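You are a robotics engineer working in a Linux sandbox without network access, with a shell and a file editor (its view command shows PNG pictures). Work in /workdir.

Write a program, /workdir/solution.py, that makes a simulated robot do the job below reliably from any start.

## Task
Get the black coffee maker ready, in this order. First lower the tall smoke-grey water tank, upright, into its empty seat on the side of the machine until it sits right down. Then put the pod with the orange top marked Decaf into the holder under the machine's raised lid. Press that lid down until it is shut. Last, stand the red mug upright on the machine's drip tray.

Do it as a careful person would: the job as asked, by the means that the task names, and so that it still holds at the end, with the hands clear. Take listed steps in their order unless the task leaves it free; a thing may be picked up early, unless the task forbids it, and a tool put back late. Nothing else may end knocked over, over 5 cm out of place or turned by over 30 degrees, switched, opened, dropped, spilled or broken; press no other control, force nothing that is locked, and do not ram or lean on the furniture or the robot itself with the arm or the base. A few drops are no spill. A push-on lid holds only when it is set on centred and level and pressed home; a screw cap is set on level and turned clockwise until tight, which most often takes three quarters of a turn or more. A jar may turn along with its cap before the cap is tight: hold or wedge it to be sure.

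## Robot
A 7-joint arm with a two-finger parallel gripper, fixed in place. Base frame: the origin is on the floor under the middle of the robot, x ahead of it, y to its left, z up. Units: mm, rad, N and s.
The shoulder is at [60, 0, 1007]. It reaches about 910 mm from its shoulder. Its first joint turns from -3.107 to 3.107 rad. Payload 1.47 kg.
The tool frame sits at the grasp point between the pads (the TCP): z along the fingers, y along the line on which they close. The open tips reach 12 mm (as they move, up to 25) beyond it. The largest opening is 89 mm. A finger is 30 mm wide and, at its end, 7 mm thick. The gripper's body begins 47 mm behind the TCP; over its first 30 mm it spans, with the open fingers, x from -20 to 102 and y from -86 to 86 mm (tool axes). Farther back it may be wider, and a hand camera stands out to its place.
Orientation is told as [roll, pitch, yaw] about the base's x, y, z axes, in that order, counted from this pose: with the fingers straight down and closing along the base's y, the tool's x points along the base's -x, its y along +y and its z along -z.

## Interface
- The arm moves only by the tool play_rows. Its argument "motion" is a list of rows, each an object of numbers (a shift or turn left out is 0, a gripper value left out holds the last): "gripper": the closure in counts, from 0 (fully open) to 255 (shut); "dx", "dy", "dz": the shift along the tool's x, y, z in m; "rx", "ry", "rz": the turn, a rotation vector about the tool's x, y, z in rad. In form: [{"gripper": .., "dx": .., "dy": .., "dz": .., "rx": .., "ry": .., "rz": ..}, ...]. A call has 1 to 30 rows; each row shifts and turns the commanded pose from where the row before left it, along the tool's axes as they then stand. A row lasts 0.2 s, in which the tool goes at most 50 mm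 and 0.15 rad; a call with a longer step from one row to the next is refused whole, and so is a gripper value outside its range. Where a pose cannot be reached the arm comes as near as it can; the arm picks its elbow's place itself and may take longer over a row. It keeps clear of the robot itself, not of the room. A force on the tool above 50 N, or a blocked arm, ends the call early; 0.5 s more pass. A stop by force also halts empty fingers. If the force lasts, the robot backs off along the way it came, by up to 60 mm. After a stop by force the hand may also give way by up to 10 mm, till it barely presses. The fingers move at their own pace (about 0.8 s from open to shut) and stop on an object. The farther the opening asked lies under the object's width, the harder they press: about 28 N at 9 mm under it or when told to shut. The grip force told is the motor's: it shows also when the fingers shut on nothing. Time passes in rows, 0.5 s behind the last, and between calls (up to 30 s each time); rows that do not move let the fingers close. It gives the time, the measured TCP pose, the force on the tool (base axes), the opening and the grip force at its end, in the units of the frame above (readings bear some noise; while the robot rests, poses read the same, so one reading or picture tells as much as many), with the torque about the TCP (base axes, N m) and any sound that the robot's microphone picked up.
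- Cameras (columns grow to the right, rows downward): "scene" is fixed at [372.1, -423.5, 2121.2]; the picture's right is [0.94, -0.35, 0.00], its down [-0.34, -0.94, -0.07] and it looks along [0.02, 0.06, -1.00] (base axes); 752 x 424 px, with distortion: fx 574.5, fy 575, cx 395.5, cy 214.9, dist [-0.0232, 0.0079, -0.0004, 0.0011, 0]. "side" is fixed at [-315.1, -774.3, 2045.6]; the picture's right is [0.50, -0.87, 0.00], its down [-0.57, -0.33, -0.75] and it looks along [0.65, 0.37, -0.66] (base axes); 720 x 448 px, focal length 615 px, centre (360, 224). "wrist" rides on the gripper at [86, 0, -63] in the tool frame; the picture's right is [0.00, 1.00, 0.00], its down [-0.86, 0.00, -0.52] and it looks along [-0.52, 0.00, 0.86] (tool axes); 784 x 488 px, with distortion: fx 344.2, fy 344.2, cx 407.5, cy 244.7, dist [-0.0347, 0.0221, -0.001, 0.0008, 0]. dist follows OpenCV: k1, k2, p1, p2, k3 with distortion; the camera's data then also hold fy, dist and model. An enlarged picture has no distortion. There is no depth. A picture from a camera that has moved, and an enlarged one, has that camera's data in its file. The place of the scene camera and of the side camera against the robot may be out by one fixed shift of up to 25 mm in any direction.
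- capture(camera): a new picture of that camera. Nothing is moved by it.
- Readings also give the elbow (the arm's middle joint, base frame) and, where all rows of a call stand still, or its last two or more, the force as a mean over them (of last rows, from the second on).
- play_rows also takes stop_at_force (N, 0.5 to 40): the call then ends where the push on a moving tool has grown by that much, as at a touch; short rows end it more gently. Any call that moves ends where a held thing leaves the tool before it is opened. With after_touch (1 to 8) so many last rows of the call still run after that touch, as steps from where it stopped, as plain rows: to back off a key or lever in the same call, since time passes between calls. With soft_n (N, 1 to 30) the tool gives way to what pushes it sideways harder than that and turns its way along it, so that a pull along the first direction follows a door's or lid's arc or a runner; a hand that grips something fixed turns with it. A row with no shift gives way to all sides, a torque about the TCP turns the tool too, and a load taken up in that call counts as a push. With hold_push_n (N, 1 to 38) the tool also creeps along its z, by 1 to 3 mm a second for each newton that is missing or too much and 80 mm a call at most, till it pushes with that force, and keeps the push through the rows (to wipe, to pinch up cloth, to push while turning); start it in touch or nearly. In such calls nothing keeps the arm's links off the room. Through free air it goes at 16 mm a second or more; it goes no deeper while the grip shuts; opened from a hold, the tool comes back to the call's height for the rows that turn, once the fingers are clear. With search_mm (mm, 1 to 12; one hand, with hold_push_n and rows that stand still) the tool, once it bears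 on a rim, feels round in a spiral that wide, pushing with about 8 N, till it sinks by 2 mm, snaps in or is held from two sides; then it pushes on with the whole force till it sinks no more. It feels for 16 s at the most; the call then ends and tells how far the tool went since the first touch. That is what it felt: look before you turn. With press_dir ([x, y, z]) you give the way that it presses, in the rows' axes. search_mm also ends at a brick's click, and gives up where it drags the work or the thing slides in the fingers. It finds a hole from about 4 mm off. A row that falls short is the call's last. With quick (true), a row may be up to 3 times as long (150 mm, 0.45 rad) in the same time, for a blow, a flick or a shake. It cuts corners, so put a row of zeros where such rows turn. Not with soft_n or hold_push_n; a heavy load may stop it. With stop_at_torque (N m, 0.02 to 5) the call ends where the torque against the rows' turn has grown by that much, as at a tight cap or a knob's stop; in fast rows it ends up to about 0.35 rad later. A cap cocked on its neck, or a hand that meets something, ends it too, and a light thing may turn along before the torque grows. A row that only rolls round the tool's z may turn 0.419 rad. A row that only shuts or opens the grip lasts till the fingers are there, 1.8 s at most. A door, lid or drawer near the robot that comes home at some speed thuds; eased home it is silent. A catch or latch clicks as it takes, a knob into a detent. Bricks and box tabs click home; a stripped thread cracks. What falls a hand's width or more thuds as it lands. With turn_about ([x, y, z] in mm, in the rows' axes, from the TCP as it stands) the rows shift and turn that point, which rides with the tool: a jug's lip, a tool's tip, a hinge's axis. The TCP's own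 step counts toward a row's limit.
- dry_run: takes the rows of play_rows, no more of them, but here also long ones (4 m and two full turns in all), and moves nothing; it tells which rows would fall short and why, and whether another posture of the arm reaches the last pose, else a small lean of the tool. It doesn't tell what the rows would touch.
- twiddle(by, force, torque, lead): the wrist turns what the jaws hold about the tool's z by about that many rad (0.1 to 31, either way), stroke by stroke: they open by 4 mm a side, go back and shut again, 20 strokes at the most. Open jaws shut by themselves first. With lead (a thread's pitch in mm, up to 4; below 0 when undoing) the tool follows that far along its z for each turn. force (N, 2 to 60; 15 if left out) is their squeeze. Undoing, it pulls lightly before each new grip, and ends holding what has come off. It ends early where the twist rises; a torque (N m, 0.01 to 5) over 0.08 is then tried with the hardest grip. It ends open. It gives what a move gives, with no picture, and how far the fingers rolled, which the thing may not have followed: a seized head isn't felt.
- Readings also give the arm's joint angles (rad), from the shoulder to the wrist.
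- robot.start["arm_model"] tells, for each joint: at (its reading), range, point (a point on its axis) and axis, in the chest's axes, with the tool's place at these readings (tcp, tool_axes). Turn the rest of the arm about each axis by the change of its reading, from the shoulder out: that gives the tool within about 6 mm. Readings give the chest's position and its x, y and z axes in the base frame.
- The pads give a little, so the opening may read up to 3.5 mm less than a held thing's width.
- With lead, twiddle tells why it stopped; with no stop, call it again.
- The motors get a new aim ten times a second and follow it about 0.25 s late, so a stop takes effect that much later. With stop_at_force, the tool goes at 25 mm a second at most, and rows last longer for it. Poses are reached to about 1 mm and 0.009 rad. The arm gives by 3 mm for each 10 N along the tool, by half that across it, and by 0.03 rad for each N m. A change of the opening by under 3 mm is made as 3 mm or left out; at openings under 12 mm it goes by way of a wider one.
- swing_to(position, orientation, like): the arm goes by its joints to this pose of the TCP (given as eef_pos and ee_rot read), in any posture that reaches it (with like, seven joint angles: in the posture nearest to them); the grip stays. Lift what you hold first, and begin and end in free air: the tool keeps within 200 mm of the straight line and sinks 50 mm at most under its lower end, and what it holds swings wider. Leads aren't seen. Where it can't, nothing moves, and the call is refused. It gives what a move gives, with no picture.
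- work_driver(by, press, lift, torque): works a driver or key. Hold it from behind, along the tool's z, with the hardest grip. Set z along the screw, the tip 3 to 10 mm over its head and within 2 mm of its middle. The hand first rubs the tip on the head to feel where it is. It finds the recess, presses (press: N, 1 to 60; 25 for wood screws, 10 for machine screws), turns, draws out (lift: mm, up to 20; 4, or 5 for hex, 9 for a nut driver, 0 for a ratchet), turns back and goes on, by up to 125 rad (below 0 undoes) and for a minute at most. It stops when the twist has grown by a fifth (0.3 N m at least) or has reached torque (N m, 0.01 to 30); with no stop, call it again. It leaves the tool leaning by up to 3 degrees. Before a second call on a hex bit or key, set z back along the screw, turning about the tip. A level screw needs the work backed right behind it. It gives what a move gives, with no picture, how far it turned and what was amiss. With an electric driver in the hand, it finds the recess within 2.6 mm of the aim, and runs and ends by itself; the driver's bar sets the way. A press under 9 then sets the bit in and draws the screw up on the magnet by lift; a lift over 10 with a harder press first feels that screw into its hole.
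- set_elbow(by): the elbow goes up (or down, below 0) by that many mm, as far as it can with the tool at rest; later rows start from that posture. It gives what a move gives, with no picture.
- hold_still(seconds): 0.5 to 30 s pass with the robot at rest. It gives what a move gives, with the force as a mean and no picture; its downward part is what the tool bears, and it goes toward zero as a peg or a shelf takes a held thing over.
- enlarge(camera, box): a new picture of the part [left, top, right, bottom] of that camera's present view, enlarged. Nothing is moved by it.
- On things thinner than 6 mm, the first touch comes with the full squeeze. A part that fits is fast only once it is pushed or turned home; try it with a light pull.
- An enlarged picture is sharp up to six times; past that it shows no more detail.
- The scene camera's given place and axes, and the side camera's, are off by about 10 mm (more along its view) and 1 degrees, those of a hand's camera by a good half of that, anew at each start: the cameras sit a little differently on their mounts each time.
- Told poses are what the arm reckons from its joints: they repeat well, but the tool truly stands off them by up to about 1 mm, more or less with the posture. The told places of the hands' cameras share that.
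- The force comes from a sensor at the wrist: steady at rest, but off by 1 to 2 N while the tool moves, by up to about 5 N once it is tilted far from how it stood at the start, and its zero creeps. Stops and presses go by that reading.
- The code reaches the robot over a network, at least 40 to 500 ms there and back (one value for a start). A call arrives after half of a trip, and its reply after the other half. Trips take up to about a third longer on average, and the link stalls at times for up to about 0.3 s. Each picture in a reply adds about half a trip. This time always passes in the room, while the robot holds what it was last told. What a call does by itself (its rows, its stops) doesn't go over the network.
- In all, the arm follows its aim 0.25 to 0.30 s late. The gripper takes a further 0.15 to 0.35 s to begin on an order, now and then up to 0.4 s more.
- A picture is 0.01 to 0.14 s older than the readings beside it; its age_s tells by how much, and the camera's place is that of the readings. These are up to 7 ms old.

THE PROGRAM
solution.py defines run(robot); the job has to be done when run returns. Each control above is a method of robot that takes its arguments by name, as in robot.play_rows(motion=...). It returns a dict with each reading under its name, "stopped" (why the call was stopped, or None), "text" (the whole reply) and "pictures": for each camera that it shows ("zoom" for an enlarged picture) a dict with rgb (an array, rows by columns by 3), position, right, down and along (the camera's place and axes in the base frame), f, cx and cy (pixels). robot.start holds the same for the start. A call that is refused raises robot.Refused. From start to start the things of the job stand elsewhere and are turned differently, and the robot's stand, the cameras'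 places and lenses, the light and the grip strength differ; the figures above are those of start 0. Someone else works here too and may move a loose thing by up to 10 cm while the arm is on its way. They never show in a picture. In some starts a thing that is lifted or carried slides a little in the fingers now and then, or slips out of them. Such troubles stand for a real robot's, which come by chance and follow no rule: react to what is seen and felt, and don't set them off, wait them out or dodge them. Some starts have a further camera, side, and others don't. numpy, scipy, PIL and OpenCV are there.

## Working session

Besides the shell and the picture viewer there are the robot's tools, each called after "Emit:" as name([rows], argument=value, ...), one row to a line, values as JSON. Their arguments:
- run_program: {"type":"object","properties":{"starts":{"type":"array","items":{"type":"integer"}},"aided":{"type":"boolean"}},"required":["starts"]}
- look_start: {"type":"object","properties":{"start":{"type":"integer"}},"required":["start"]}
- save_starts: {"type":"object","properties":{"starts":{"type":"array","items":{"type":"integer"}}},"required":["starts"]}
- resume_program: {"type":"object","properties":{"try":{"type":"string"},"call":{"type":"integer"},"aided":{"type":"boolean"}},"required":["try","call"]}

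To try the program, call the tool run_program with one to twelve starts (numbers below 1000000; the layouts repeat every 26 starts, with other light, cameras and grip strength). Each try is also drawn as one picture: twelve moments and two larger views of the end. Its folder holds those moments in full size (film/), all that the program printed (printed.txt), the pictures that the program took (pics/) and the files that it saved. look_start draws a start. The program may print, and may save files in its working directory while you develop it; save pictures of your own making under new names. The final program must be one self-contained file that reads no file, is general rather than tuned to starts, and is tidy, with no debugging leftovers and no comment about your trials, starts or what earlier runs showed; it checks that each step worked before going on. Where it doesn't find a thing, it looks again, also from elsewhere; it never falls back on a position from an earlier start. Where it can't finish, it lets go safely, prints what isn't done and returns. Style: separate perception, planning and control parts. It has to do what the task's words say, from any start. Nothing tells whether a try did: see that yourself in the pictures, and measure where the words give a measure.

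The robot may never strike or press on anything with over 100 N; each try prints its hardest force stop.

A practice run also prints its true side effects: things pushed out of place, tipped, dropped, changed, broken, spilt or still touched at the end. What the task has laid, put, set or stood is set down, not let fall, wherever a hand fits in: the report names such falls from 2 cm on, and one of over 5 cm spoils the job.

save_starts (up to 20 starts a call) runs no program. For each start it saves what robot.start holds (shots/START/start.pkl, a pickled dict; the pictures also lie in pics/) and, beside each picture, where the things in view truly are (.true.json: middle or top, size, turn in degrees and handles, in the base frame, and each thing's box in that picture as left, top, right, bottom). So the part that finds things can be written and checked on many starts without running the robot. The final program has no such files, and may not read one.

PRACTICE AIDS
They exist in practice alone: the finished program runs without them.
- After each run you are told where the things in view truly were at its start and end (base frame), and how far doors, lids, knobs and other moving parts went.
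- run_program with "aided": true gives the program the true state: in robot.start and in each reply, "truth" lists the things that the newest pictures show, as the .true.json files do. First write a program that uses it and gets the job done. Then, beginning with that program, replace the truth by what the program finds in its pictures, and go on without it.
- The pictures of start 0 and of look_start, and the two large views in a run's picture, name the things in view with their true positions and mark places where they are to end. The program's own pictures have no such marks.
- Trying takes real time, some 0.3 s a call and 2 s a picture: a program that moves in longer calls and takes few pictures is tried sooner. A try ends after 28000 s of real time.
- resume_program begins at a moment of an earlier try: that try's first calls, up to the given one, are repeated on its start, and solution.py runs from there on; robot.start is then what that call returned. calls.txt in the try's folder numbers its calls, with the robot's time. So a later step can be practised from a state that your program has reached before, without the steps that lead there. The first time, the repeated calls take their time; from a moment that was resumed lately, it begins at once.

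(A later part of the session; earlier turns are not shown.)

```bash
cd /workdir; cat src/d_plan.py | tail -n +401
```

```text
            return [goal]
        ahead, behind = [[now]], [[goal]]
        for spread in (0.05, 0.15, 0.3, 0.3, 0.5, 0.5, 0.7, 0.7, 0.9, 0.9, 1.2, 1.2):
            for via in self.vias(now, goal, spread, opening):
                joined = []
                for tree in (ahead, behind):
                    nearest = min(tree, key=lambda branch: np.linalg.norm(branch[-1] - via))
                    for branch in [tree[0]] + [nearest] * (nearest is not tree[0]):
                        if clear(branch[-1], via):
                            joined.append(branch + [via])
                            tree.append(joined[-1])
                            break
                if len(joined) == 2:
                    return shortened(joined[0] + joined[1][-2::-1])
        return None

    def vias(self, now, goal, spread, opening, count=200):
        """Postures scattered between two others, with the hand drawn back from the counter and up."""
        shares = np.clip(self.rng.uniform(-0.2, 1.2, (count, 1)), 0, 1)
        seeds = now + shares * (goal - now) + self.rng.normal(0, spread, (count, 7))
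        tools = self.arm.tool(seeds)
        tools[:, :3, 3] += self.rng.uniform((-80, -250, -40), (80, 0, 250), (count, 3))
        vias = self.arm.solve(seeds, tools, rounds=8)[0]
        vias = vias[self.arm.sure(vias) & (self.arm.tool(vias)[:, 2, 3] < 1650)]
        vias = vias[self.room(vias, opening) > 55]
        return sorted(vias, key=lambda via: np.linalg.norm(via - now) + np.linalg.norm(via - goal))[:30]

    def hops(self, a, b):
        """Splits a swing into parts in which the tool neither strays far from a straight line nor sinks."""
        joints = np.linspace(a, b, 13)
        tips = self.arm.tool(joints)[:, :3, 3]
        strays = np.linalg.norm(tips - np.linspace(tips[0], tips[-1], len(tips)), axis=1).max()
        sinks = min(tips[0, 2], tips[-1, 2]) - tips[:, 2].min()
        if strays < 110 and sinks < 25 and np.abs(b - a).max() < 0.9:
            return [b]
        middle = joints[3 + np.argmax(self.arm.sure(joints[3:10]) * 10 - np.abs(np.arange(7) - 3))]
        return self.hops(a, middle) + self.hops(middle, b)

    def open_space(self, joints, opening, to_swing_to):
        """The nearest posture with room for a swing from which a straight move leads to this one."""
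        def good(posture, room):
            return room > 50 and (not to_swing_to or self.arm.sure(posture[None])[0])

        room = self.room(joints[None], opening)[0]
        if good(joints, room):
            return joints
        tool = self.arm.tool(joints)[0]
        heading = heading_of(tool[:, 2])
        moves = grid((0, 60, 130, 200), (20, 80, 150, 220), (0, 15, 30))
        best = (room if not to_swing_to else -np.inf, joints)
        for back, up, dip in sorted(moves, key=lambda move: np.linalg.norm(move * (1, 1, 4))):
            pitch = turn("z", heading) @ turn("y", dip) @ turn("z", -heading)
            away = shift(*tool[:3, 3] + backwards(heading, (back, up))[0]) @ pitch @ shift(*-tool[:3, 3]) @ tool
            postures, kept = self.arm.follow(joints[None], interpolate([tool, away])[None])
            rooms = self.room(postures[0], opening)
            if kept[0] and rooms.min() > min(room, 30) - 4:
                if good(postures[0, -1], rooms[-1]):
                    return postures[0, -1]
                best = max(best, (rooms[-1], postures[0, -1]), key=lambda entry: entry[0])
        return best[1]

    # Views

    def view(self, target, heading, dip, distance, now, shun=()):
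        """A posture from which the hand's camera sees the target from about this side, or None."""
        solids = self.world.solids()
        blinds = [solid.grown(-self.world.doubt) for solid in without(solids, "unseen")]
        blinds = [solid for solid in blinds if solid.distance(np.array(target, float)) > 15]
        rated = []
        for sideways, steeper, farther in grid(range(-60, 61, 15), range(-30, 21, 10), (0.85, 1, 1.2, 1.4)):
            eye = shift(*target) @ aim(heading + sideways, dip + steeper) @ shift(z=-distance * farther)
            tool = eye @ turn("y", -6) @ inverse(CAMERA_MOUNT)
            if self.arm.reaches(tool) and all(np.linalg.norm(eye[:3, 3] - place) > 100 for place in shun):
                rated.append((abs(sideways) / 10 + abs(steeper) / 8 + abs(farther - 1) * 8, eye[:3, 3], tool))
        clear = ((cost, tool) for cost, eye, tool in sorted(rated, key=lambda entry: entry[0])
                 if room_round(placed(tool[None], hand_balls(FULL_OPENING)), solids)[0] > 40
                 and not any(solid.hides(eye, [target])[0] for solid in blinds))
        while some := list(itertools.islice(clear, 16)):
            found = self.postures_for([tool[None] for _, tool in some], solids, now)
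            found = [(cost + extra, joints) for (cost, _), (extra, joints) in zip(some, found)
                     if joints is not None and self.room(joints[None], FULL_OPENING)[0] > 20]
            if found:
                return min(found, key=lambda entry: entry[0])[1]
        return None

    # The lid

    def lid_stroke(self, reach, now):
        """The posture to begin in, the tool's poses from there down to the lid's catch, and the way out."""
        angles = np.linspace(min(self.world.lid + 8, LID_WIDEST), 3, int(self.world.lid / 5) + 2)
        strokes = []
        for heading, dip in itertools.product((30, 45, 60, 75, 90, 105), (25, 35, 45)):
            arc = [lid_push(angle, heading, dip, reach) for angle in angles]
            come, go = backwards(heading, (100, 45), (0, 25)), backwards(heading, (10, 25), (90, 60))
            down, out = [shift(*offset) @ arc[0] for offset in come] + arc, [shift(*offset) @ arc[-1] for offset in go]
            strokes.append((abs(heading - 80) / 30 + abs(dip - 40) / 15, down, out))
        found = self.postures_for([interpolate(down + out) for _, down, out in strokes],
                                  without(self.world.solids(), "lid"), now)
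        (_, down, out), (_, joints) = min(zip(strokes, found), key=lambda pair: pair[0][0] + pair[1][0])
        return joints, down, out

    # Transfers

    def transfer(self, thing, now):
        """A transfer to the thing's place or, failing that, to a spot on the counter where it is easier to take.
        As a last resort the mug is moved out of its way."""
        options = {"tank": self.tank_options, "pod": self.pod_options, "mug": self.mug_options}[thing.name]
        direct = self.best(options(), now)
        if direct and direct.cost < 16:
            return direct
        aside = self.best(self.aside_options(thing), now)
        poses = self.world.poses
        mug_in_the_way = thing is not MUG and "mug" in poses and gap(poses["mug"], poses[thing.name])[0] < 200
        if mug_in_the_way and not (direct or aside):
            return self.best((option for option in self.aside_options(MUG)
                              if gap(option.route[-1], poses[thing.name])[0] > 210), now)
        return aside if aside and not (direct and direct.cost < aside.cost + 8) else direct

    def can_stand(self, thing, pose):
        """Tells whether there is room on the counter right under a pose."""
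        below = shift(z=3) @ resting(thing, pose)
        others = without(self.world.solids(but=thing), "counter")
        return room_round(placed(interpolate([pose, below], 10), balls(thing.skin, 0)), others).min() > 4

    def best_led_on(self, transfer, step):
        """Tells whether a thing that has slid by this step of its route is better led on than set down: if it can't
        stand there, or if its goal is nearer than the counter and the hand still has room."""
        pose, rest = transfer.route[step], replace(transfer, route=transfer.route[step - 1:])
        near = gap(pose, transfer.route[-1])[0] < pose[2, 3] - COUNTER_Z
        return not self.can_stand(transfer.thing, pose) or near and self.carry_room(rest) > 2

    def hand_room(self, thing, grasp, pose):
        """The room for the open hand on its way to the thing at this pose."""
        path = interpolate(grasp.approach(pose), step=15)
        return room_round(placed(path, hand_balls(grasp.opening)), self.world.solids(but=thing)).min()

    def carry_room(self, transfer):
        """The room for the closed hand and for its load between lifting off and setting down."""
        solids = self.world.solids(but=transfer.thing)
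        poses = interpolate(transfer.route[1:-1])
        hand = room_round(placed(poses @ transfer.grasp.tool, hand_balls(transfer.grasp.width)), solids)
        load = room_round(placed(poses, balls(transfer.thing.skin, 0)), without(solids, "counter"))
        return min(hand.min(), load.min() + max(3, 4 - load[0]))

    def usable(self, thing, grasps, pose):
        """The grasps for which there is room at this pose, each with its cost."""
        rated = []
        for grasp in grasps:
            tool = pose @ grasp.tool
            if self.arm.reaches(tool) and (room := self.hand_room(thing, grasp, pose)) > self.LEAST_ROOM:
                failures = sum(max(gap(tool, failure)) < 10 for failure in self.world.failures)
                rated.append((grasp, grasp.cost + shortfall(room, 15) + 2 * failures ** 2))
        if not rated:
            return []
        paths = [(pose @ grasp.tool)[None] for grasp, _ in rated]
        postures = self.postures_for(paths, self.world.solids(but=thing), self.arm.limits.mean(1))
        return [(grasp, cost + 0.3 * extra) for (grasp, cost), (extra, joints) in zip(rated, postures)
                if joints is not None]

    def best(self, options, now, batch=24, batches=4):
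        """The cheapest of these transfers that can be done, or None."""
        tried = Counter()

        def for_variety(option):
            tried[id(option.grasp)] += 1
            return option.cost + 0.04 * tried[id(option.grasp)]

        def roomy():
            ends = set()
            for option in sorted(sorted(options, key=lambda option: option.cost), key=for_variety):
                end = id(option.grasp), option.route[-1].tobytes(), round(option.route[1][2, 3])
                if end in ends or not self.arm.reaches(option.route[-1] @ option.grasp.tool):
                    continue
                room = self.hand_room(option.thing, option.grasp, option.route[-1])
                if room > self.LEAST_ROOM and (room := min(room, self.carry_room(option))) > self.LEAST_ROOM:
                    if room > 12:
                        ends.add(end)
                    yield replace(option, cost=option.cost + shortfall(room, 15))

        candidates = roomy()
        for _ in range(batches):
            some = list(itertools.islice(candidates, batch))
            if not some:
                break
            postures = self.postures_for([option.path() for option in some], self.world.solids(but=some[0].thing), now)
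            done = [replace(option, cost=option.cost + cost, joints=joints)
                    for option, (cost, joints) in zip(some, postures) if joints is not None]
            if done:
                return min(done, key=lambda option: option.cost)
        return None

    @staticmethod
    def ways_over_counter(start, end, lifts):
        """Routes from a thing's pose to an upright one, straight or round by the front, each with its cost."""
        for lift in lifts:
            z = max(COUNTER_Z + lift, start[2, 3] + 7)
            first, last = raised(start, z), raised(end, z)
            yield [start, first, last], lift / 40
            for y in (-125, -150):
                out, back = shift(y=y - first[1, 3]) @ first, shift(y=y - last[1, 3]) @ last
                turned = shift(*(back - out)[:3, 3]) @ out
                yield [start, first, out, back, last], lift / 40 + 0.6 + (-125 - y) / 40
                yield [start, first, turned, back, last], lift / 40 + 0.8 + (-125 - y) / 40

    def tank_options(self):
        """Low over the counter into line with the seat, then up over the seat's lip and in from the front."""
        lane, over = SEAT[0, 3] - 4, SEAT_LIP_Z + 18
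        for flip in (0, 180):
            start = self.world.poses["tank"] @ turn("z", flip)
            for grasp, cost in self.usable(TANK, tank_grasps(True), start):
                lined_up = stand(lane, np.clip(start[1, 3], -100, SEAT[1, 3]), COUNTER_Z)
                for route, extra in self.ways_over_counter(start, lined_up, (17, 55, 110)):
                    z = max(over, route[-1][2, 3])
                    route += [stand(lane, y, z) for y in (-28, SEAT[1, 3]) if y > lined_up[1, 3]]
                    route += [raised(SEAT, over), SEAT]
                    yield Transfer(TANK, grasp, route, cost + extra + abs(yaw_of(start)) / 90)

    def pod_options(self):
        """To the front of the machine, up before the holder, and in under the lid."""
        start = self.world.poses["pod"]
        over = HOLDER_TOP_Z + 9
        for grasp, cost in self.usable(POD, pod_grasps(True), start):
            for heading in (74, 82, 90):
                yaw = heading - heading_of(grasp.tool[:, 2])
                front = stand(*backwards(heading, (105, over))[0], yaw)
                for route, extra in self.ways_over_counter(start, front, (25, 115)):
                    route += [front, stand(0, -4, over, yaw), stand(0, -2, HOLDER_FLOOR_Z + POD_SINK, yaw)]
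                    extra += abs(wrap(yaw - yaw_of(start))) / 90 + (90 - heading) / 30
                    yield Transfer(POD, grasp, route, cost + extra, sink=POD_SINK)

    def mug_options(self):
        """Low to the front of the tray, up over its edge, and in under the head."""
        start = self.world.poses["mug"]
        over = TRAY_Z + 7
        for grasp, cost in self.usable(MUG, mug_grasps(True), start):
            for heading, y in itertools.product((45, 60, 75, 90, 105), (-4, -11)):
                yaw = heading - heading_of(grasp.tool[:, 2])
                goal = stand(0, y, TRAY_Z, yaw)
                if room_round(placed(goal[None], balls(MUG.skin, 0)), without(MACHINE, "tray"))[0] < 8:
                    continue
                for route, extra in self.ways_over_counter(start, stand(0, -135, 0, yaw), (10, 27)):
                    route += [stand(0, -125, over, yaw), raised(goal, over), goal]
                    yield Transfer(MUG, grasp, route, cost + extra + abs(wrap(yaw - yaw_of(start))) / 90 - y / 10)

    def spare_spots(self, thing):
        """Free poses at the counter's front in which a thing is handier to take, or nearer, each with its cost."""
        pose = self.world.poses[thing.name]
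        others = without(self.world.solids(but=thing), "counter")
        spots = {"tank": grid((-116,), (-85,), (0, 180)),
                 "pod": grid((-100, 20, 90, 160, 230), (-140,), range(0, 360, 30)),
                 "mug": grid((0, 90, 170, 240), (-135,), range(0, 360, 15))}[thing.name]
        for x, y, yaw in spots:
            goal = stand(x, y, COUNTER_Z, yaw)
            room = room_round(placed(goal[None], balls(thing.skin, 0)), others)[0]
            if room < (5 if thing is TANK else 25):
                continue
            was, then = (np.linalg.norm(place[:3, 3] - self.arm.shoulder) for place in (pose, goal))
            bearing = heading_of(goal[:3, 3] - self.arm.shoulder)
            cost = shortfall(room, 60) / 5 + max(0, then - 650) / 60
            top_in_reach = abs(wrap(yaw - bearing)) > 70
            if is_upended(pose):
                yield tipped(x, y, COUNTER_Z, yaw, SINKING), cost + 3 * (not top_in_reach)
            elif thing is not MUG or not 45 <= abs(wrap(yaw - np.clip(bearing + 15, 50, 90))) <= 160:
                yield goal, cost
                if is_tipped(thing, pose) and top_in_reach:
                    yield tipped(x, y, COUNTER_Z, yaw, LYING), cost + 3
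            elif then < was - 70:
                yield goal, cost + 3

    def aside_options(self, thing):
        """Over the counter to a spare spot. The thing's pose may be taken with any spin that leaves it the same."""
        pose, goals = self.world.poses[thing.name], list(self.spare_spots(thing))
        grasps, lifts, spins = {
            "tank": (tank_grasps, (17, 55, 110), (0, 180)),
            "pod": (pod_grasps, (60, 115), range(0, 360, 30)) if is_upended(pose) else (pod_grasps, (12, 115), (0,)),
            "mug": (mug_grasps, (6,), (0,))}[thing.name]
        for start in (pose @ turn("z", spin) for spin in spins):
            for (grasp, cost), (goal, extra) in itertools.product(self.usable(thing, grasps(False), start), goals):
                tool = goal @ grasp.tool
                across = abs(wrap(heading_of(tool[:, 0] + tool[:, 2]) - 65))
                distance, degrees = gap(start, goal)
                if (across < 75 or is_tipped(thing, goal)) and max(distance, degrees) > 20 and self.arm.reaches(tool):
                    extra += cost + across / 60 + degrees / 90 + distance / 300
                    for route, detour in self.ways_over_counter(start, goal, lifts):
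                        yield Transfer(thing, grasp, route + [goal], extra + detour, final=False)
```

```bash
cd /workdir; cat src/a_head.py src/b_shapes.py; cat build.py
```

```text
"""Gets the pod coffee maker ready: tank into its seat, pod into the holder, lid shut, mug on the tray.

Lengths are in mm and angles in degrees, except for joint angles. Poses are 4 x 4 matrices. All is
reckoned in the machine's frame: the origin is on the floor under the pod holder, x runs to the right
as one faces the machine, y to its back and z up. The frame is found anew in the pictures of each run.

Parts: geometry, shapes, perception, planning, control, and the job itself.
"""
import itertools
from collections import Counter
from dataclasses import dataclass, field, replace

import cv2
import numpy as np
from scipy.spatial.transform import Rotation


class Failed(Exception):
    """A step could not be done."""


# ======================================================================================================
# Geometry
# ======================================================================================================

def shift(x=0.0, y=0.0, z=0.0):
    pose = np.eye(4)
    pose[:3, 3] = x, y, z
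    return pose


def turn(axis, degrees):
    c, s = np.cos(np.radians(degrees)), np.sin(np.radians(degrees))
    i, j = {"x": (1, 2), "y": (2, 0), "z": (0, 1)}[axis]
    pose = np.eye(4)
    pose[i, i], pose[i, j], pose[j, i], pose[j, j] = c, -s, s, c
    return pose


def stand(x, y, z, yaw=0.0):
    """The pose of an upright thing."""
    return shift(x, y, z) @ turn("z", yaw)


def aim(heading, dip, roll=0.0):
    """The tool pointing along a heading, dipped under the level; at roll 0 its camera is on top."""
    return turn("z", heading) @ turn("y", dip + 90) @ turn("z", 180 + roll)


def twist(vector):
    """The pose for a turn (rotation vector, rad) followed by a shift."""
    pose = shift(*vector[3:])
    pose[:3, :3] = cv2.Rodrigues(np.array(vector[:3], float))[0]
    return pose


def inverse(pose):
    return np.linalg.inv(pose)


def apply(pose, points):
    return np.asarray(points, float) @ pose[:3, :3].T + pose[:3, 3]


def unit(vectors):
    return vectors / np.maximum(np.linalg.norm(vectors, axis=-1, keepdims=True), 1e-9)


def wrap(degrees, period=360.0):
    return (degrees + period / 2) % period - period / 2


def heading_of(vector):
    return float(np.degrees(np.arctan2(vector[1], vector[0])))


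def yaw_of(pose):
    return heading_of(pose[:, 0])


def tilt_of(pose):
    return float(np.degrees(np.arccos(np.clip(pose[2, 2], -1, 1))))


def gap(a, b):
    """The distance and the angle between two poses."""
    cosine = (np.trace(a[:3, :3].T @ b[:3, :3]) - 1) / 2
    return np.linalg.norm(b[:3, 3] - a[:3, 3]), np.degrees(np.arccos(np.clip(cosine, -1, 1)))


def interpolate(waypoints, step=20.0, angle=6.0):
    """Poses along straight lines through the waypoints, the first and the last included."""
    poses = [np.array(waypoints[:1])]
    for a, b in zip(waypoints, waypoints[1:]):
        distance, degrees = gap(a, b)
        count = int(np.ceil(max(distance / step, degrees / angle, 1e-6)))
        shares = np.arange(1, count + 1)[:, None] / count
        rotation = Rotation.from_matrix(a[:3, :3].T @ b[:3, :3]).as_rotvec()
        part = np.tile(np.eye(4), (count, 1, 1))
        part[:, :3, :3] = a[:3, :3] @ Rotation.from_rotvec(shares * rotation).as_matrix()
        part[:, :3, 3] = a[:3, 3] + shares * (b[:3, 3] - a[:3, 3])
        poses.append(part)
    return np.concatenate(poses)


def grid(*axes):
    return np.array(list(itertools.product(*axes)), float)


def ring(radius, z, count):
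    angles = np.arange(count) * 2 * np.pi / count
    return np.c_[radius * np.cos(angles), radius * np.sin(angles), np.full(count, float(z))]


def oval(half, power, z, count):
    """Points round a level superellipse, and the outward normals there."""
    plan = ring(1, 0, count)[:, :2]
    plan /= np.linalg.norm(plan, power, axis=1, keepdims=True)
    normals = np.sign(plan) * np.abs(plan) ** (power - 1) / half
    return np.c_[plan * half, np.full(count, float(z))], unit(np.c_[normals, np.zeros(count)])


@dataclass(frozen=True)
class Solid:
    """A box whose upright edges are rounded; fully rounded it is a cylinder."""
    name: str
    pose: np.ndarray
    half: np.ndarray
    radius: float = 0.0

    def moved(self, pose):
        return replace(self, pose=pose @ self.pose)

    def grown(self, margin):
        return replace(self, half=self.half + margin, radius=self.radius + margin)

    def distance(self, points):
        local = np.abs((points - self.pose[:3, 3]) @ self.pose[:3, :3]) - self.half
        x, y, z = local[..., 0] + self.radius, local[..., 1] + self.radius, local[..., 2]
        plan = np.hypot(np.maximum(x, 0), np.maximum(y, 0)) + np.minimum(np.maximum(x, y), 0) - self.radius
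        return np.hypot(np.maximum(plan, 0), np.maximum(z, 0)) + np.minimum(np.maximum(plan, z), 0)

    def hides(self, eye, points, inset=0.0):
        """Tells for each point whether the box, shrunk by the inset, lies between it and the eye."""
        local = inverse(self.pose)
        start = apply(local, eye)
        way = apply(local, points) - start
        way[np.abs(way) < 1e-9] = 1e-9
        half = np.maximum(self.half - inset, 0.01)
        a, b = (-half - start) / way, (half - start) / way
        enter, leave = np.minimum(a, b).max(-1), np.maximum(a, b).min(-1)
        return (enter < leave) & (enter < 1) & (leave > 0)


def box(name, x, y, z, radius=0.0):
    bounds = np.array([x, y, z], float)
    return Solid(name, shift(*bounds.mean(1)), (bounds[:, 1] - bounds[:, 0]) / 2, radius)


# ======================================================================================================
# Shapes: the machine and what stands round it, the things of the job, and the robot
# ======================================================================================================

COUNTER_Z = 915.0
COUNTER_X, COUNTER_Y = (-160.0, 765.0), (-193.0, 470.0)
TRAY_Z = 935.0
SEAT = stand(-118, 157, 935)
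SEAT_LIP_Z = 950.5
HOLDER_FLOOR_Z, HOLDER_TOP_Z = 1130.0, 1155.5
LID_HINGE = shift(0, 51, 1193)
LID_RAISED, LID_WIDEST = 60.0, 75.0
SURFACES = [(COUNTER_X, (COUNTER_Y[0], 120.0), COUNTER_Z), ((-72.0, 72.0), (-62.0, 50.0), TRAY_Z)]

MACHINE = [
    box("tray", (-74, 74), (-64, 66), (COUNTER_Z, 935.5), 8.5),
    box("seat", (-159, 76), (66, 244.5), (COUNTER_Z, 935), 6),
    box("seat", (-158.5, -155), (66, 244.5), (930, SEAT_LIP_Z), 1.5),
    box("seat", (-158.5, -78), (66, 70), (930, SEAT_LIP_Z), 1.5),
    box("body", (-80, 80), (64, 245), (935, 1210.5), 21),
    box("buttons", (-55, 55), (125, 215), (1210, 1216)),
    box("head", (-73.5, 73.5), (-54, 66), (1092, HOLDER_FLOOR_Z), 7),
    box("head", (-74.5, 74.5), (-55.5, 54), (HOLDER_FLOOR_Z, HOLDER_TOP_Z), 3),
]
LID = [
    box("lid", (-74, 74), (-106.5, 6), (-12, 11.5), 11),
    box("lid", (-75, -68), (-111, 4.5), (-35.5, -10), 2),
    box("lid", (68, 75), (-111, 4.5), (-35.5, -10), 2),
    box("lid", (-75, 75), (-111, -103), (-35.5, -10), 2),
    box("lid", (-48, 48), (-127.5, -104), (-9, 3), 5),
]
KITCHEN = [
    box("counter", COUNTER_X, COUNTER_Y, (0, COUNTER_Z)),
    box("drawers", COUNTER_X, (-250, COUNTER_Y[0]), (0, 895)),
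    box("stove", (765, 1500), (-270, 470), (0, 940)),
    box("desk", (-1500, -160), (30, 470), (0, 800)),
    box("candle", (-700, -470), (30, 200), (800, 950)),
    box("bottles", (-1500, -270), (160, 470), (800, 1130)),
    box("cabinet", (-220, 1500), (172, 470), (1322, 2300)),
    box("cabinet", (-1500, -215), (172, 470), (1198, 2300)),
    box("knob", (165, 225), (135, 175), (1420, 1480)),
    box("radio", (30, 415), (210, 470), (1235, 1322)),
    box("carton", (165, 300), (78, 245), (COUNTER_Z, 1100)),
    box("carton", (112, 180), (78, 245), (1080, 1160)),
    box("clip", (375, 445), (20, 130), (COUNTER_Z, 940)),
    box("dish", (505, 610), (10, 200), (COUNTER_Z, 1010)),
    box("crockery", (75, 765), (200, 470), (COUNTER_Z, 1160)),
]
ROBOT_STAND = [
    box("column", (-3, 123), (-63, 63), (740, 1060), 63),
    box("platform", (-165, 170), (-135, 220), (0, 745)),
    box("mast", (-142, -68), (133, 207), (740, 1500), 37),
    box("mast", (-190, 70), (70, 290), (1480, 1620)),
]


def lid_pose(angle):
    return LID_HINGE @ turn("x", -angle)


def lid_solids(angle):
    return [part.moved(lid_pose(angle)) for part in LID]


@dataclass(frozen=True, eq=False)
class Thing:
    """A loose thing. Its origin is the middle of its foot; skin holds points on its outside, and home is
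    where it is to end, give or take the leeway. It may slide only so far in the fingers. A frail one is held
    with a light squeeze."""
    name: str
    height: float
    solids: list
    skin: np.ndarray
    home: np.ndarray
    leeway: tuple
    most_slide: float
    frail: bool = False

    def is_home(self, pose):
        top = (0, 0, self.height)
        return bool((np.abs(apply(pose, top) - apply(self.home, top)) < self.leeway).all() and tilt_of(pose) < 15)

    def at(self, pose):
        return [part.moved(pose) for part in self.solids]


TANK_HALF, TANK_INSIDE, TANK_POWER = np.array([34.0, 81.6]), np.array([31.0, 74.5]), 4.6
TANK_HEIGHT, TANK_WALL = 249.5, 3.0
POD_TOP, POD_RIM, POD_FOOT, POD_HEIGHT = 23.5, 1.8, 17.0, 43.7
POD_GRIP, POD_WAIST = 45.0, 42.0
POD_TAPER = np.degrees(np.arctan2(POD_TOP - POD_FOOT, POD_HEIGHT))
MUG_RADIUS, MUG_INSIDE, MUG_HEIGHT = 41.0, 37.0, 95.8
HANDLE_REACH, HANDLE_Z, HANDLE_RADIUS = 77.0, (14.0, 82.0), 5.5

TANK = Thing("tank", TANK_HEIGHT, [box("tank", (-34, 34), (-81.5, 81.5), (0, TANK_HEIGHT), 22)],
             np.concatenate([oval(TANK_HALF, TANK_POWER, z, 40)[0] for z in np.linspace(0, TANK_HEIGHT, 9)]),
             SEAT, (8, 10, 6), 9)
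POD = Thing("pod", POD_HEIGHT, [box("pod", (-POD_TOP, POD_TOP), (-POD_TOP, POD_TOP), (0, POD_HEIGHT), POD_TOP)],
            np.r_[ring(POD_FOOT, 0, 8), ring(POD_TOP, POD_HEIGHT, 12)],
            stand(0, 0, HOLDER_FLOOR_Z), (11, 11, 8), 6, frail=True)
MUG = Thing("mug", MUG_HEIGHT,
            [box("mug", (-MUG_RADIUS, MUG_RADIUS), (-MUG_RADIUS, MUG_RADIUS), (0, MUG_HEIGHT), MUG_RADIUS),
             box("handle", (MUG_RADIUS, HANDLE_REACH), (-HANDLE_RADIUS, HANDLE_RADIUS), HANDLE_Z)],
            np.r_[ring(MUG_RADIUS, 0, 16), ring(MUG_RADIUS, MUG_HEIGHT, 16),
                  grid((60, HANDLE_REACH), (-HANDLE_RADIUS, HANDLE_RADIUS), HANDLE_Z)],
            stand(0, 0, TRAY_Z), (17, 17, 8), 10)
THINGS = (TANK, POD, MUG)


# Tilts of a pod that has fallen: against the tray's edge, on its side, about to sink onto its side, on its top.
LEANING, LYING, SINKING, UPENDED = 50.0, 90 - POD_TAPER, 112.0, 180.0


def tipped(x, y, z, heading, tilt):
    """The pose of a pod that touches a surface, its middle over a spot, tilted this far towards a heading."""
    along, across = np.cos(np.radians(tilt)) * POD_HEIGHT / 2, np.sin(np.radians(tilt))
    height = max(POD_FOOT * across + along, POD_TOP * across - along)
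    return stand(x, y, z + height, heading + 90) @ turn("x", tilt) @ shift(z=-POD_HEIGHT / 2)


def is_tipped(thing, pose):
    return thing is POD and tilt_of(pose) > 35


def is_upended(pose):
    return tilt_of(pose) > 135


def ways_to_fall(x, y, z):
    """The poses in which a pod may have come to rest at a spot."""
    lying, leaning = ([tipped(x, y, z, heading, tilt) for heading in range(0, 360, 20)] for tilt in (LYING, LEANING))
    propped = [pose for pose in leaning if abs(MACHINE[0].distance(apply(pose, (0, -POD_TOP, POD_HEIGHT)))) < 8]
    return [tipped(x, y, z, 0, UPENDED)] + lying + (propped if z == COUNTER_Z else [])


def level_under(point):
    """The height of the surface straight under a point."""
    levels = [z for z in (HOLDER_TOP_Z, TRAY_Z) if z < point[2]
              and any(solid.distance(np.r_[point[:2], z - 2]) < 0 for solid in MACHINE)]
    return max(levels, default=COUNTER_Z)


def resting(thing, pose):
    """The pose at rest, right under this one, that is most like it."""
    middle = apply(pose, (0, 0, thing.height / 2))
    if is_upended(pose):
        return tipped(*middle[:2], level_under(middle), yaw_of(pose) - 90, UPENDED)
    if is_tipped(thing, pose):
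        return tipped(*middle[:2], level_under(middle), heading_of(pose[:, 2]), LYING)
    return stand(*pose[:2, 3], level_under(middle), yaw_of(pose))


def rests_away_from_home(thing, pose):
    if is_tipped(thing, pose):
        return tilt_of(pose) > (LEANING + LYING) / 2
    distance, degrees = gap(pose, resting(thing, pose))
    return distance < 8 and degrees < 10 and not thing.is_home(pose)


FULL_OPENING = 89.0
PAD_HALF_WIDTH = 16.0
CAMERA_MOUNT = shift(86, 0, -63) @ turn("y", -31.2)


def link_angle(opening):
    return np.arccos((opening / 2 - 9) / 55)


def tip_reach(opening):
    """How far the fingertips stand out beyond the tool's origin."""
    return 12 + 55 * (np.sin(link_angle(opening)) - np.sin(link_angle(FULL_OPENING)))


def finger_solids(opening):
    """Each finger's pad, its blade and the thicker part behind, in the tool's frame."""
    y, tip = opening / 2, tip_reach(opening)
    parts = [box("pad", (-15.6, 15.6), (y, y + 2), (tip - 38, tip), 1),
             box("blade", (-15.2, 15.2), (y + 1.5, y + 7.9), (tip - 40, tip - 0.6), 1),
             box("root", (-17, 17), (y + 2, y + 35), (tip - 70, tip - 14))]
    return parts + [part.moved(turn("z", 180)) for part in parts]


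def balls(points, radius):
    return np.c_[points, np.full(len(points), float(radius))]


def finger_balls(opening):
    """The two fingers as balls (x, y, z, radius) in the tool's frame."""
    y, tip = opening / 2, tip_reach(opening)
    finger = balls(np.r_[grid((-PAD_HALF_WIDTH, 0, PAD_HALF_WIDTH), (y, y + 7), (tip, tip - 13, tip - 26, tip - 40)),
                         grid((-9, 9), (y + 13,), (tip - 8, tip - 30))], 0)
    return np.r_[finger, finger * (1, -1, 1, 1)]


def palm_balls(opening):
    """The rest of the hand: finger links, body, plug and camera."""
    y, tip = opening / 2, tip_reach(opening)
    knuckle = link_angle(opening) - np.radians(26)
    links = balls(np.r_[grid((-8, 8), (y + 11,), (tip - 46,)),
                        [(0, y + 26, tip - 61), (0, 35 + 46 * np.cos(knuckle), -91 + 46 * np.sin(knuckle))]], 9)
    rim = np.array([(1, 0), (1, 0.45), (0.85, 0.85), (0, 1), (-0.85, 0.85), (-1, 0.45), (-1, 0)])
    body = np.concatenate([np.c_[rim * (x, wide), np.full(len(rim), z)] for x, wide, z in
                           [(21, 46, -47), (25, 53, -65), (29, 53, -90), (33, 52, -115), (38, 48, -145)]])
    plug = grid((-57,), (16,), (-82, -102, -122))
    camera = np.array([(x, 13, z) for x, z in [(96, -66), (104, -77), (111, -88), (89, -101), (76, -80), (86, -73)]])
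    half = np.r_[links, balls(np.r_[body, plug, camera], 0)]
    middle = balls([(0, 0, -47), (45, 0, -117), (60, 0, -107), (75, 0, -98)], 0) + (0, 0, 0, 1) * np.c_[[0, 7, 7, 7]]
    return np.r_[half, half[half[:, 1] > 0] * (1, -1, 1, 1), middle]


def hand_balls(opening):
    return np.r_[finger_balls(opening), palm_balls(opening)]


import sys
parts=['a_head','b_shapes','c_percept','d_plan','e_control','f_job']
import os
def build(extra=(),skip=(),out='solution.py'):
    s=''.join(open(f'/workdir/src/{p}.py').read() for p in parts if p not in skip and os.path.exists(f'/workdir/src/{p}.py'))
    for e in extra: s+='\n\n'+open(e).read()
    if out: open('/workdir/'+out,'w').write(s)
    return s
if __name__=='__main__': build(sys.argv[1:])
```

```bash
cd /workdir; cat src/c_percept.py | head -330
```

```text
# ======================================================================================================
# Perception
# ======================================================================================================

COUNTER_COLOUR = np.float32([200, 182, 145])


def ramp(values, zero, one):
    return np.clip((values - zero) / (one - zero), 0, 1)


def hue_saturation_value(rgb):
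    hue, saturation, value = cv2.split(cv2.cvtColor(rgb, cv2.COLOR_RGB2HSV))
    return wrap(hue), saturation, value


def balanced(rgb):
    """The picture with the colour cast and brightness taken out that show on the counter."""
    hue, saturation, value = hue_saturation_value(cv2.blur(rgb, (5, 5)))
    beige = (hue > 28) & (hue < 75) & (saturation > 0.12) & (saturation < 0.42) & (value > 110) & (value < 245)
    if beige.mean() < 0.03:
        return rgb
    lit = beige & (value > np.median(value[beige]))
    return rgb * np.clip(COUNTER_COLOUR / np.median(rgb[lit], axis=0), 0.8, 1.3)


def shades(rgb):
    """For each pixel, how much it looks like each kind of surface, from 0 to 1."""
    rgb = cv2.GaussianBlur(rgb, (0, 0), 0.7)
    (red, green, blue), (hue, saturation, value) = cv2.split(rgb), hue_saturation_value(rgb)
    chroma = saturation * value
    grey = ramp(value, 28, 45) * ramp(value, 165, 135) * ramp(chroma, 48, 28)
    orange = ramp(np.abs(hue - 19), 10, 6) * ramp(saturation, 0.5, 0.7) * ramp(value, 60, 90)
    # In light and in shade, this measure of the counter's colour stays near 1.5; white and orange lie above that.
    unlike_counter = ramp(cv2.GaussianBlur((blue + 0.65 * red) / np.maximum(green, 1), (0, 0), 1), 1.525, 1.56)
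    white = np.maximum(ramp(saturation, 0.22, 0.15), unlike_counter * ramp(saturation, 0.34, 0.28))
    contrast = cv2.morphologyEx(rgb, cv2.MORPH_GRADIENT, np.ones((5, 5))).max(2)
    return {
        "black": ramp(value, 95, 60) * ramp(chroma, 45, 28),
        "beige": ramp(value, 80, 120) * ramp(saturation, 0.5, 0.4) * ramp(saturation, 0.1, 0.18),
        "grey": grey,
        "grey edge": ramp(contrast, 10, 35) * cv2.dilate(grey, np.ones((5, 5))),
        "orange": orange,
        "white": white * ramp(value, 95, 125),
        "white or orange": np.maximum(white * ramp(value, 95, 125), unlike_counter * ramp(value, 60, 90)),
        "red": ramp(red - green - 1.7 * np.abs(green - blue), 0, 35),
    }


class Camera:
    """What is known of a camera: the robot's base as it sees it, and how it sits against its told place
    (a small turn in rad and a shift, in its own axes), which may be off by about the spread."""

    def __init__(self, degrees, across, along):
        self.base = np.eye(4)
        self.error = np.zeros(6)
        self.spread = np.r_[np.radians([degrees] * 3), across, across, along]


class View:
    """A picture without distortion. For the hand's camera, the tool's pose in the robot's frame goes with it."""

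    def __init__(self, picture, camera, tool=None, opening=None):
        self.matrix = np.array([[picture["f"], 0, picture["cx"] - 0.5],
                                [0, picture.get("fy", picture["f"]), picture["cy"] - 0.5], [0, 0, 1]])
        lens = np.array(picture.get("dist", np.zeros(5)), float)
        self.rgb = balanced(cv2.undistort(np.float32(picture["rgb"]), self.matrix, lens))
        self.shades = shades(self.rgb)
        self.told = shift(*picture["position"])
        axes = np.transpose([picture["right"], picture["down"], picture["along"]])
        self.told[:3, :3] = Rotation.from_matrix(axes).as_matrix()
        self.camera, self.tool, self.opening = camera, tool, opening

    @property
    def pose(self):
        return self.camera.base @ self.told @ twist(self.camera.error)

    @property
    def eye(self):
        return self.pose[:3, 3]

    @property
    def fingers(self):
        if self.tool is None:
            return []
        return [part.grown(1).moved(self.camera.base @ self.tool) for part in finger_solids(self.opening)]

    def project(self, points):
        """The pixels for points in the camera's frame; those behind it land outside the picture."""
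        pixels = points @ self.matrix.T
        return np.where(pixels[..., 2:] > 30, pixels[..., :2] / np.maximum(pixels[..., 2:], 30), -1e4)

    def shows(self, pixels, border=4):
        return ((pixels > border) & (pixels < np.subtract(self.rgb.shape[1::-1], border + 1))).all(-1)

    def evidence(self, shade, points):
        """From 1 where points of the machine's frame show this shade to -1 where they don't; 0 out of view."""
        pixels = self.project(apply(inverse(self.pose), points))
        return (2 * sampled(self.shades[shade], pixels) - 1) * self.shows(pixels)


def sampled(image, pixels):
    return cv2.remap(image, np.float32(pixels), None, cv2.INTER_LINEAR, borderMode=cv2.BORDER_REPLICATE)


@dataclass
class Edges:
    """Points on a shape's outline, with the direction along the outline and the one out of the shape."""
    points: np.ndarray
    along: np.ndarray
    outward: np.ndarray

    def __getitem__(self, chosen):
        return Edges(self.points[chosen], self.along[chosen], self.outward[chosen])

    def moved(self, pose):
        return Edges(apply(pose, self.points), self.along @ pose[:3, :3].T, self.outward @ pose[:3, :3].T)


def joined(parts):
    return Edges(*(np.concatenate([np.empty((0, 3))] + [getattr(part, name) for part in parts])
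                   for name in ("points", "along", "outward")))


def flanks(half, radius, eye):
    """Where lines from an eye in the plane graze a rectangle with rounded corners, and the normals there."""
    corners = grid((1, -1), (1, -1)) * np.subtract(half, radius)
    if np.hypot(*np.maximum(np.abs(eye) - corners[0], 0)) < radius + 1:
        return
    ways = (corners - eye) @ (1, 1j)
    for side in (1, -1):
        grazing = ways * np.exp(side * 1j * np.arcsin(radius / np.abs(ways)))
        best = np.argmax(side * np.angle(grazing / -(eye @ (1, 1j))))
        normal = side * 1j * grazing[best] / abs(grazing[best])
        yield corners[best] + radius * np.array([normal.real, normal.imag]), (normal.real, normal.imag)


def straight_edges(solid, eye, axis, trim, step):
    """The parts of a rounded box's outline that run along one of its axes."""
    across = [(axis + 1) % 3, (axis + 2) % 3]
    length = solid.half[axis] - trim
    spots = np.linspace(-length, length, int(2 * length / step) + 1) if length > step / 2 else np.zeros(1)
    parts = []
    for point, normal in flanks(solid.half[across], solid.radius, apply(inverse(solid.pose), eye)[across]):
        part = Edges(*np.zeros((3, len(spots), 3)))
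        part.points[:, axis], part.points[:, across] = spots, point
        part.along[:, axis], part.outward[:, across] = 1, normal
        parts.append(part)
    return joined(parts).moved(solid.pose)


def hidden(solids, eye, points, beyond=1.0):
    """Tells for each point whether a solid covers it or, looking that many times as far, lies behind it."""
    points = eye + (points - eye) * beyond
    return np.any([np.zeros(points.shape[:-1], bool)] + [solid.hides(eye, points) for solid in solids], axis=0)


def silhouette(solids, others, eye, step):
    """The part of their outline that rounded boxes show against anything but each other and the others."""
    parts = []
    for solid in solids:
        edges = joined([straight_edges(solid, eye, axis, solid.radius + 1.5, step) for axis in range(3)])
        rest = [other for other in solids + others if other is not solid]
        parts.append(edges[~hidden(rest, eye, edges.points + 0.4 * step * edges.outward, beyond=3)])
    return joined(parts)


@dataclass
class Outline:
    """Edges that a view should show, with this shade on their inner side. For any values of the unknowns,
    frame gives the pose of the edges' frame in the camera's."""
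    view: View
    edges: Edges
    shade: str
    frame: callable

    def pixels(self, values, aside=0.0):
        return self.view.project(apply(self.frame(values), self.edges.points + aside))

    def probe(self, values, spread, offsets):
        """For each point in the picture: the strength of an edge at each offset (pixels) across the outline,
        and how far the point goes that way for each unknown's spread."""
        pixels = self.pixels(values)
        along = unit(self.pixels(values, self.edges.along) - pixels)
        across = along[:, ::-1] * (1, -1)
        across *= np.sign(((self.pixels(values, self.edges.outward) - pixels) * across).sum(1, keepdims=True))
        slopes = np.transpose([((self.pixels(values + 0.01 * step) - pixels) * across).sum(1) / 0.01
                               for step in np.diag(spread)])
        seen = self.view.shows(pixels)
        if not seen.any():
            return np.empty((0, len(offsets))), slopes[seen]
        spots = (pixels[:, None] + offsets[:, None] * across[:, None])[seen]

        def strip(image, out):
            return np.mean([sampled(image, spots + (out * across + side * along)[seen, None]) for side in (-1, 1)], 0)

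        step = np.linalg.norm(strip(self.view.rgb, 1) - strip(self.view.rgb, -1), axis=2)
        peak = (step >= np.roll(step, 1, 1)) & (step > np.roll(step, -1, 1)) & self.view.shows(spots)
        shade = self.view.shades[self.shade]
        contrast = ramp(step / (30 + strip(self.view.rgb, 0).mean(2)), 0.04, 0.2)
        return peak * contrast * strip(shade, -2) * (1 - 0.7 * strip(shade, 2.5)), slopes[seen]


def probed(outlines, values, spread, reach):
    """Offsets up to the reach (pixels), and what Outline.probe gives for all the outlines together."""
    offsets = span(-reach, reach, 0.5)
    probes = [part.probe(values, spread, offsets) for part in outlines(values) if len(part.edges.points)]
    return offsets, *map(np.concatenate, zip((np.empty((0, len(offsets))), np.empty((0, len(values)))), *probes))


def seek(outlines, values, spread, reach):
    """Tries many values of the unknowns, scattered by about the spread, for those at which the most of the
    outlines lies on edges. outlines(values) gives the outlines."""
    offsets, strengths, slopes = probed(outlines, values, spread, reach)
    if not len(slopes):
        return values
    rng, moves = np.random.default_rng(0), np.zeros((1, len(values)))
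    for scale in (1, 0.3, 0.1):
        blur = max(scale * reach / 14, 0.8)
        table = np.minimum(strengths @ np.exp(-0.5 * ((offsets - offsets[:, None]) / blur) ** 2), 1)
        table[:, [0, -1]] = 0
        moves = np.r_[moves, moves[rng.integers(len(moves), size=2500)] + rng.normal(0, scale, (2500, len(values)))]
        columns = np.clip(2 * (moves @ slopes.T + reach) + 0.5, 0, len(offsets) - 1).astype(int)
        scores = table[np.arange(len(table)), columns].mean(1) - 0.004 * (moves ** 2).sum(1)
        moves = moves[np.argsort(-scores)[:12]]
    return values + moves[0] * spread


def fit(outlines, values, likely, spread, reaches):
    """The nearby values of the unknowns at which the outlines lie best on edges, the share of their points that
    then do, and the number of these. The unknowns are off the likely values by about the spread. Edges are
    sought in rounds, each with its reach (pixels)."""
    for reach in reaches:
        offsets, strengths, slopes = probed(outlines, values, spread, reach)
        move, drift = np.zeros(len(values)), (values - likely) / spread.clip(1e-6)
        for blur in np.geomspace(reach / 2, 0.8, 10):
            pulls = strengths * np.exp(-0.5 * ((offsets - (slopes @ move)[:, None]) / blur) ** 2)
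            found = pulls.sum(1)
            weights = found / (found + 0.2) / (1 + blur) ** 2
            targets = pulls @ offsets / np.maximum(found, 1e-9)
            weighted = slopes.T * weights
            move = np.linalg.solve(weighted @ slopes + np.eye(len(move)), weighted @ targets - drift)
        values = values + move * spread
    count = int((found > 0.15).sum())
    return values, count / max(len(found), 1), count


def scan(evidence, probes, xs, ys, yaws):
    """Upright poses on a grid, those first at which the probes agree best with a picture, and how well (at most 1).
    A probe is (shade, weight, points on one level); evidence(shade, points) tells what the picture shows."""
    step = xs[1] - xs[0]
    pad = int(max(np.hypot(*points[:, :2].T).max() for _, _, points in probes) / step) + 2
    x, y = np.meshgrid(*(axis[0] + step * np.arange(-pad, len(axis) + pad) for axis in (xs, ys)), indexing="ij")
    scores = np.zeros((len(yaws), len(xs), len(ys)), np.float32)
    for shade, weight, points in probes:
        layer = np.float32(evidence(shade, np.dstack([x, y, np.full(x.shape, points[0, 2])])) * weight / len(points))
        for score, yaw in zip(scores, yaws):
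            for i, j in np.round(apply(turn("z", yaw), points)[:, :2] / step).astype(int) + pad:
                score += layer[i:i + len(xs), j:j + len(ys)]
    while True:
        k, i, j = np.unravel_index(scores.argmax(), scores.shape)
        yield stand(xs[i], ys[j], 0, yaws[k]), scores.max() / sum(abs(weight) for _, weight, _ in probes)
        scores[:, np.hypot(xs[:, None] - xs[i], ys - ys[j]) < 25] = -np.inf


def span(low, high, step):
    return np.arange(low, high + step / 2, step, dtype=float)


MACHINE_PROBES = [
    ("black", 1.0, grid(span(-66, 66, 33), span(-56, 56, 28), (925,))),
    ("black", 0.5, grid(span(-150, 60, 42), span(75, 235, 40), (925,))),
    ("black", 1.0, grid(span(-66, 66, 33), span(-48, 48, 32), (1145,))),
    ("black", 1.0, grid(span(-66, 66, 33), span(80, 230, 30), (1195,))),
    ("beige", 1.0, np.r_[grid((90, 115), span(-100, 50, 25), (COUNTER_Z,)),
                         grid(span(-60, 60, 20), (-80, -105), (COUNTER_Z,))]),
    ("beige", 1.0, grid(span(-50, 450, 50), (-180, -140), (COUNTER_Z,))),
    ("beige", -1.0, np.r_[grid(span(-150, 450, 50), (-225,), (COUNTER_Z,)),
                          grid((-180,), span(-180, 180, 40), (COUNTER_Z,))]),
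]


def machine_outlines(view, others, values):
    """The outlines of the machine and of its lid. The unknowns are the camera's error, a shift and turn of
    the robot's base, and the lid's angle."""
    def frame(values):
        return inverse(stand(values[6], values[7], 0, values[8]) @ view.camera.base @ view.told @ twist(values[:6]))

    eye, lid = inverse(frame(values))[:3, 3], lid_solids(values[9])
    step = np.linalg.norm(eye - LID_HINGE[:3, 3]) / 80
    body, cover = (edges[~hidden(others + view.fingers, eye, edges.points)]
                   for edges in (silhouette(MACHINE, lid, eye, step), silhouette(lid, MACHINE, eye, step)))
    return [Outline(view, body, "black", frame),
            Outline(view, cover.moved(inverse(lid_pose(values[9]))), "black",
                    lambda values: frame(values) @ lid_pose(values[9]))]


def finger_outlines(view, values):
    """The outline of the fingertips. The first six unknowns are the camera's error."""
    def frame(values):
        return inverse(view.told @ twist(values[:6])) @ view.tool

    parts = finger_solids(view.opening)
    edges = silhouette(without(parts, "root"), [], inverse(frame(values))[:3, 3], 1.0)
    x, _, z = edges.points.T
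    return [Outline(view, edges[z > np.where(x > 0, -3, -20)], "black", frame)]


def level_edges(half, power, z, step, inner=False):
    points, normals = oval(half, power, z, int(np.pi * np.sum(half) / step) + 8)
    return Edges(points, np.cross((0, 0, 1), normals), -normals if inner else normals)


def vessel_edges(half, power, height, eye, step):
    """For an upright vessel: its rim's far side and near side, the near side of its foot, and its two flanks."""
    rim, foot = (level_edges(half, power, z, step) for z in (height, 0))
    near = ((eye - rim.points) * rim.outward).sum(1) > 0
    grazed = foot[near != np.roll(near, 1)]
    grazed.along = np.cross(grazed.outward, grazed.along)
    sides = joined([grazed.moved(shift(z=z)) for z in np.arange(10, height - 10, 2 * step)])
    return rim[~near], rim[near], foot[near], sides


def tank_edges(eye, step):
    far, near, foot, sides = vessel_edges(TANK_HALF, TANK_POWER, TANK_HEIGHT, eye, step)
    return joined([far, near[::2], foot[::2], sides, level_edges(TANK_INSIDE, TANK_POWER, TANK_HEIGHT, 2 * step, True)])


def pod_edges(eye, step):
    return level_edges((POD_TOP, POD_TOP), 2, POD_HEIGHT, step)
```

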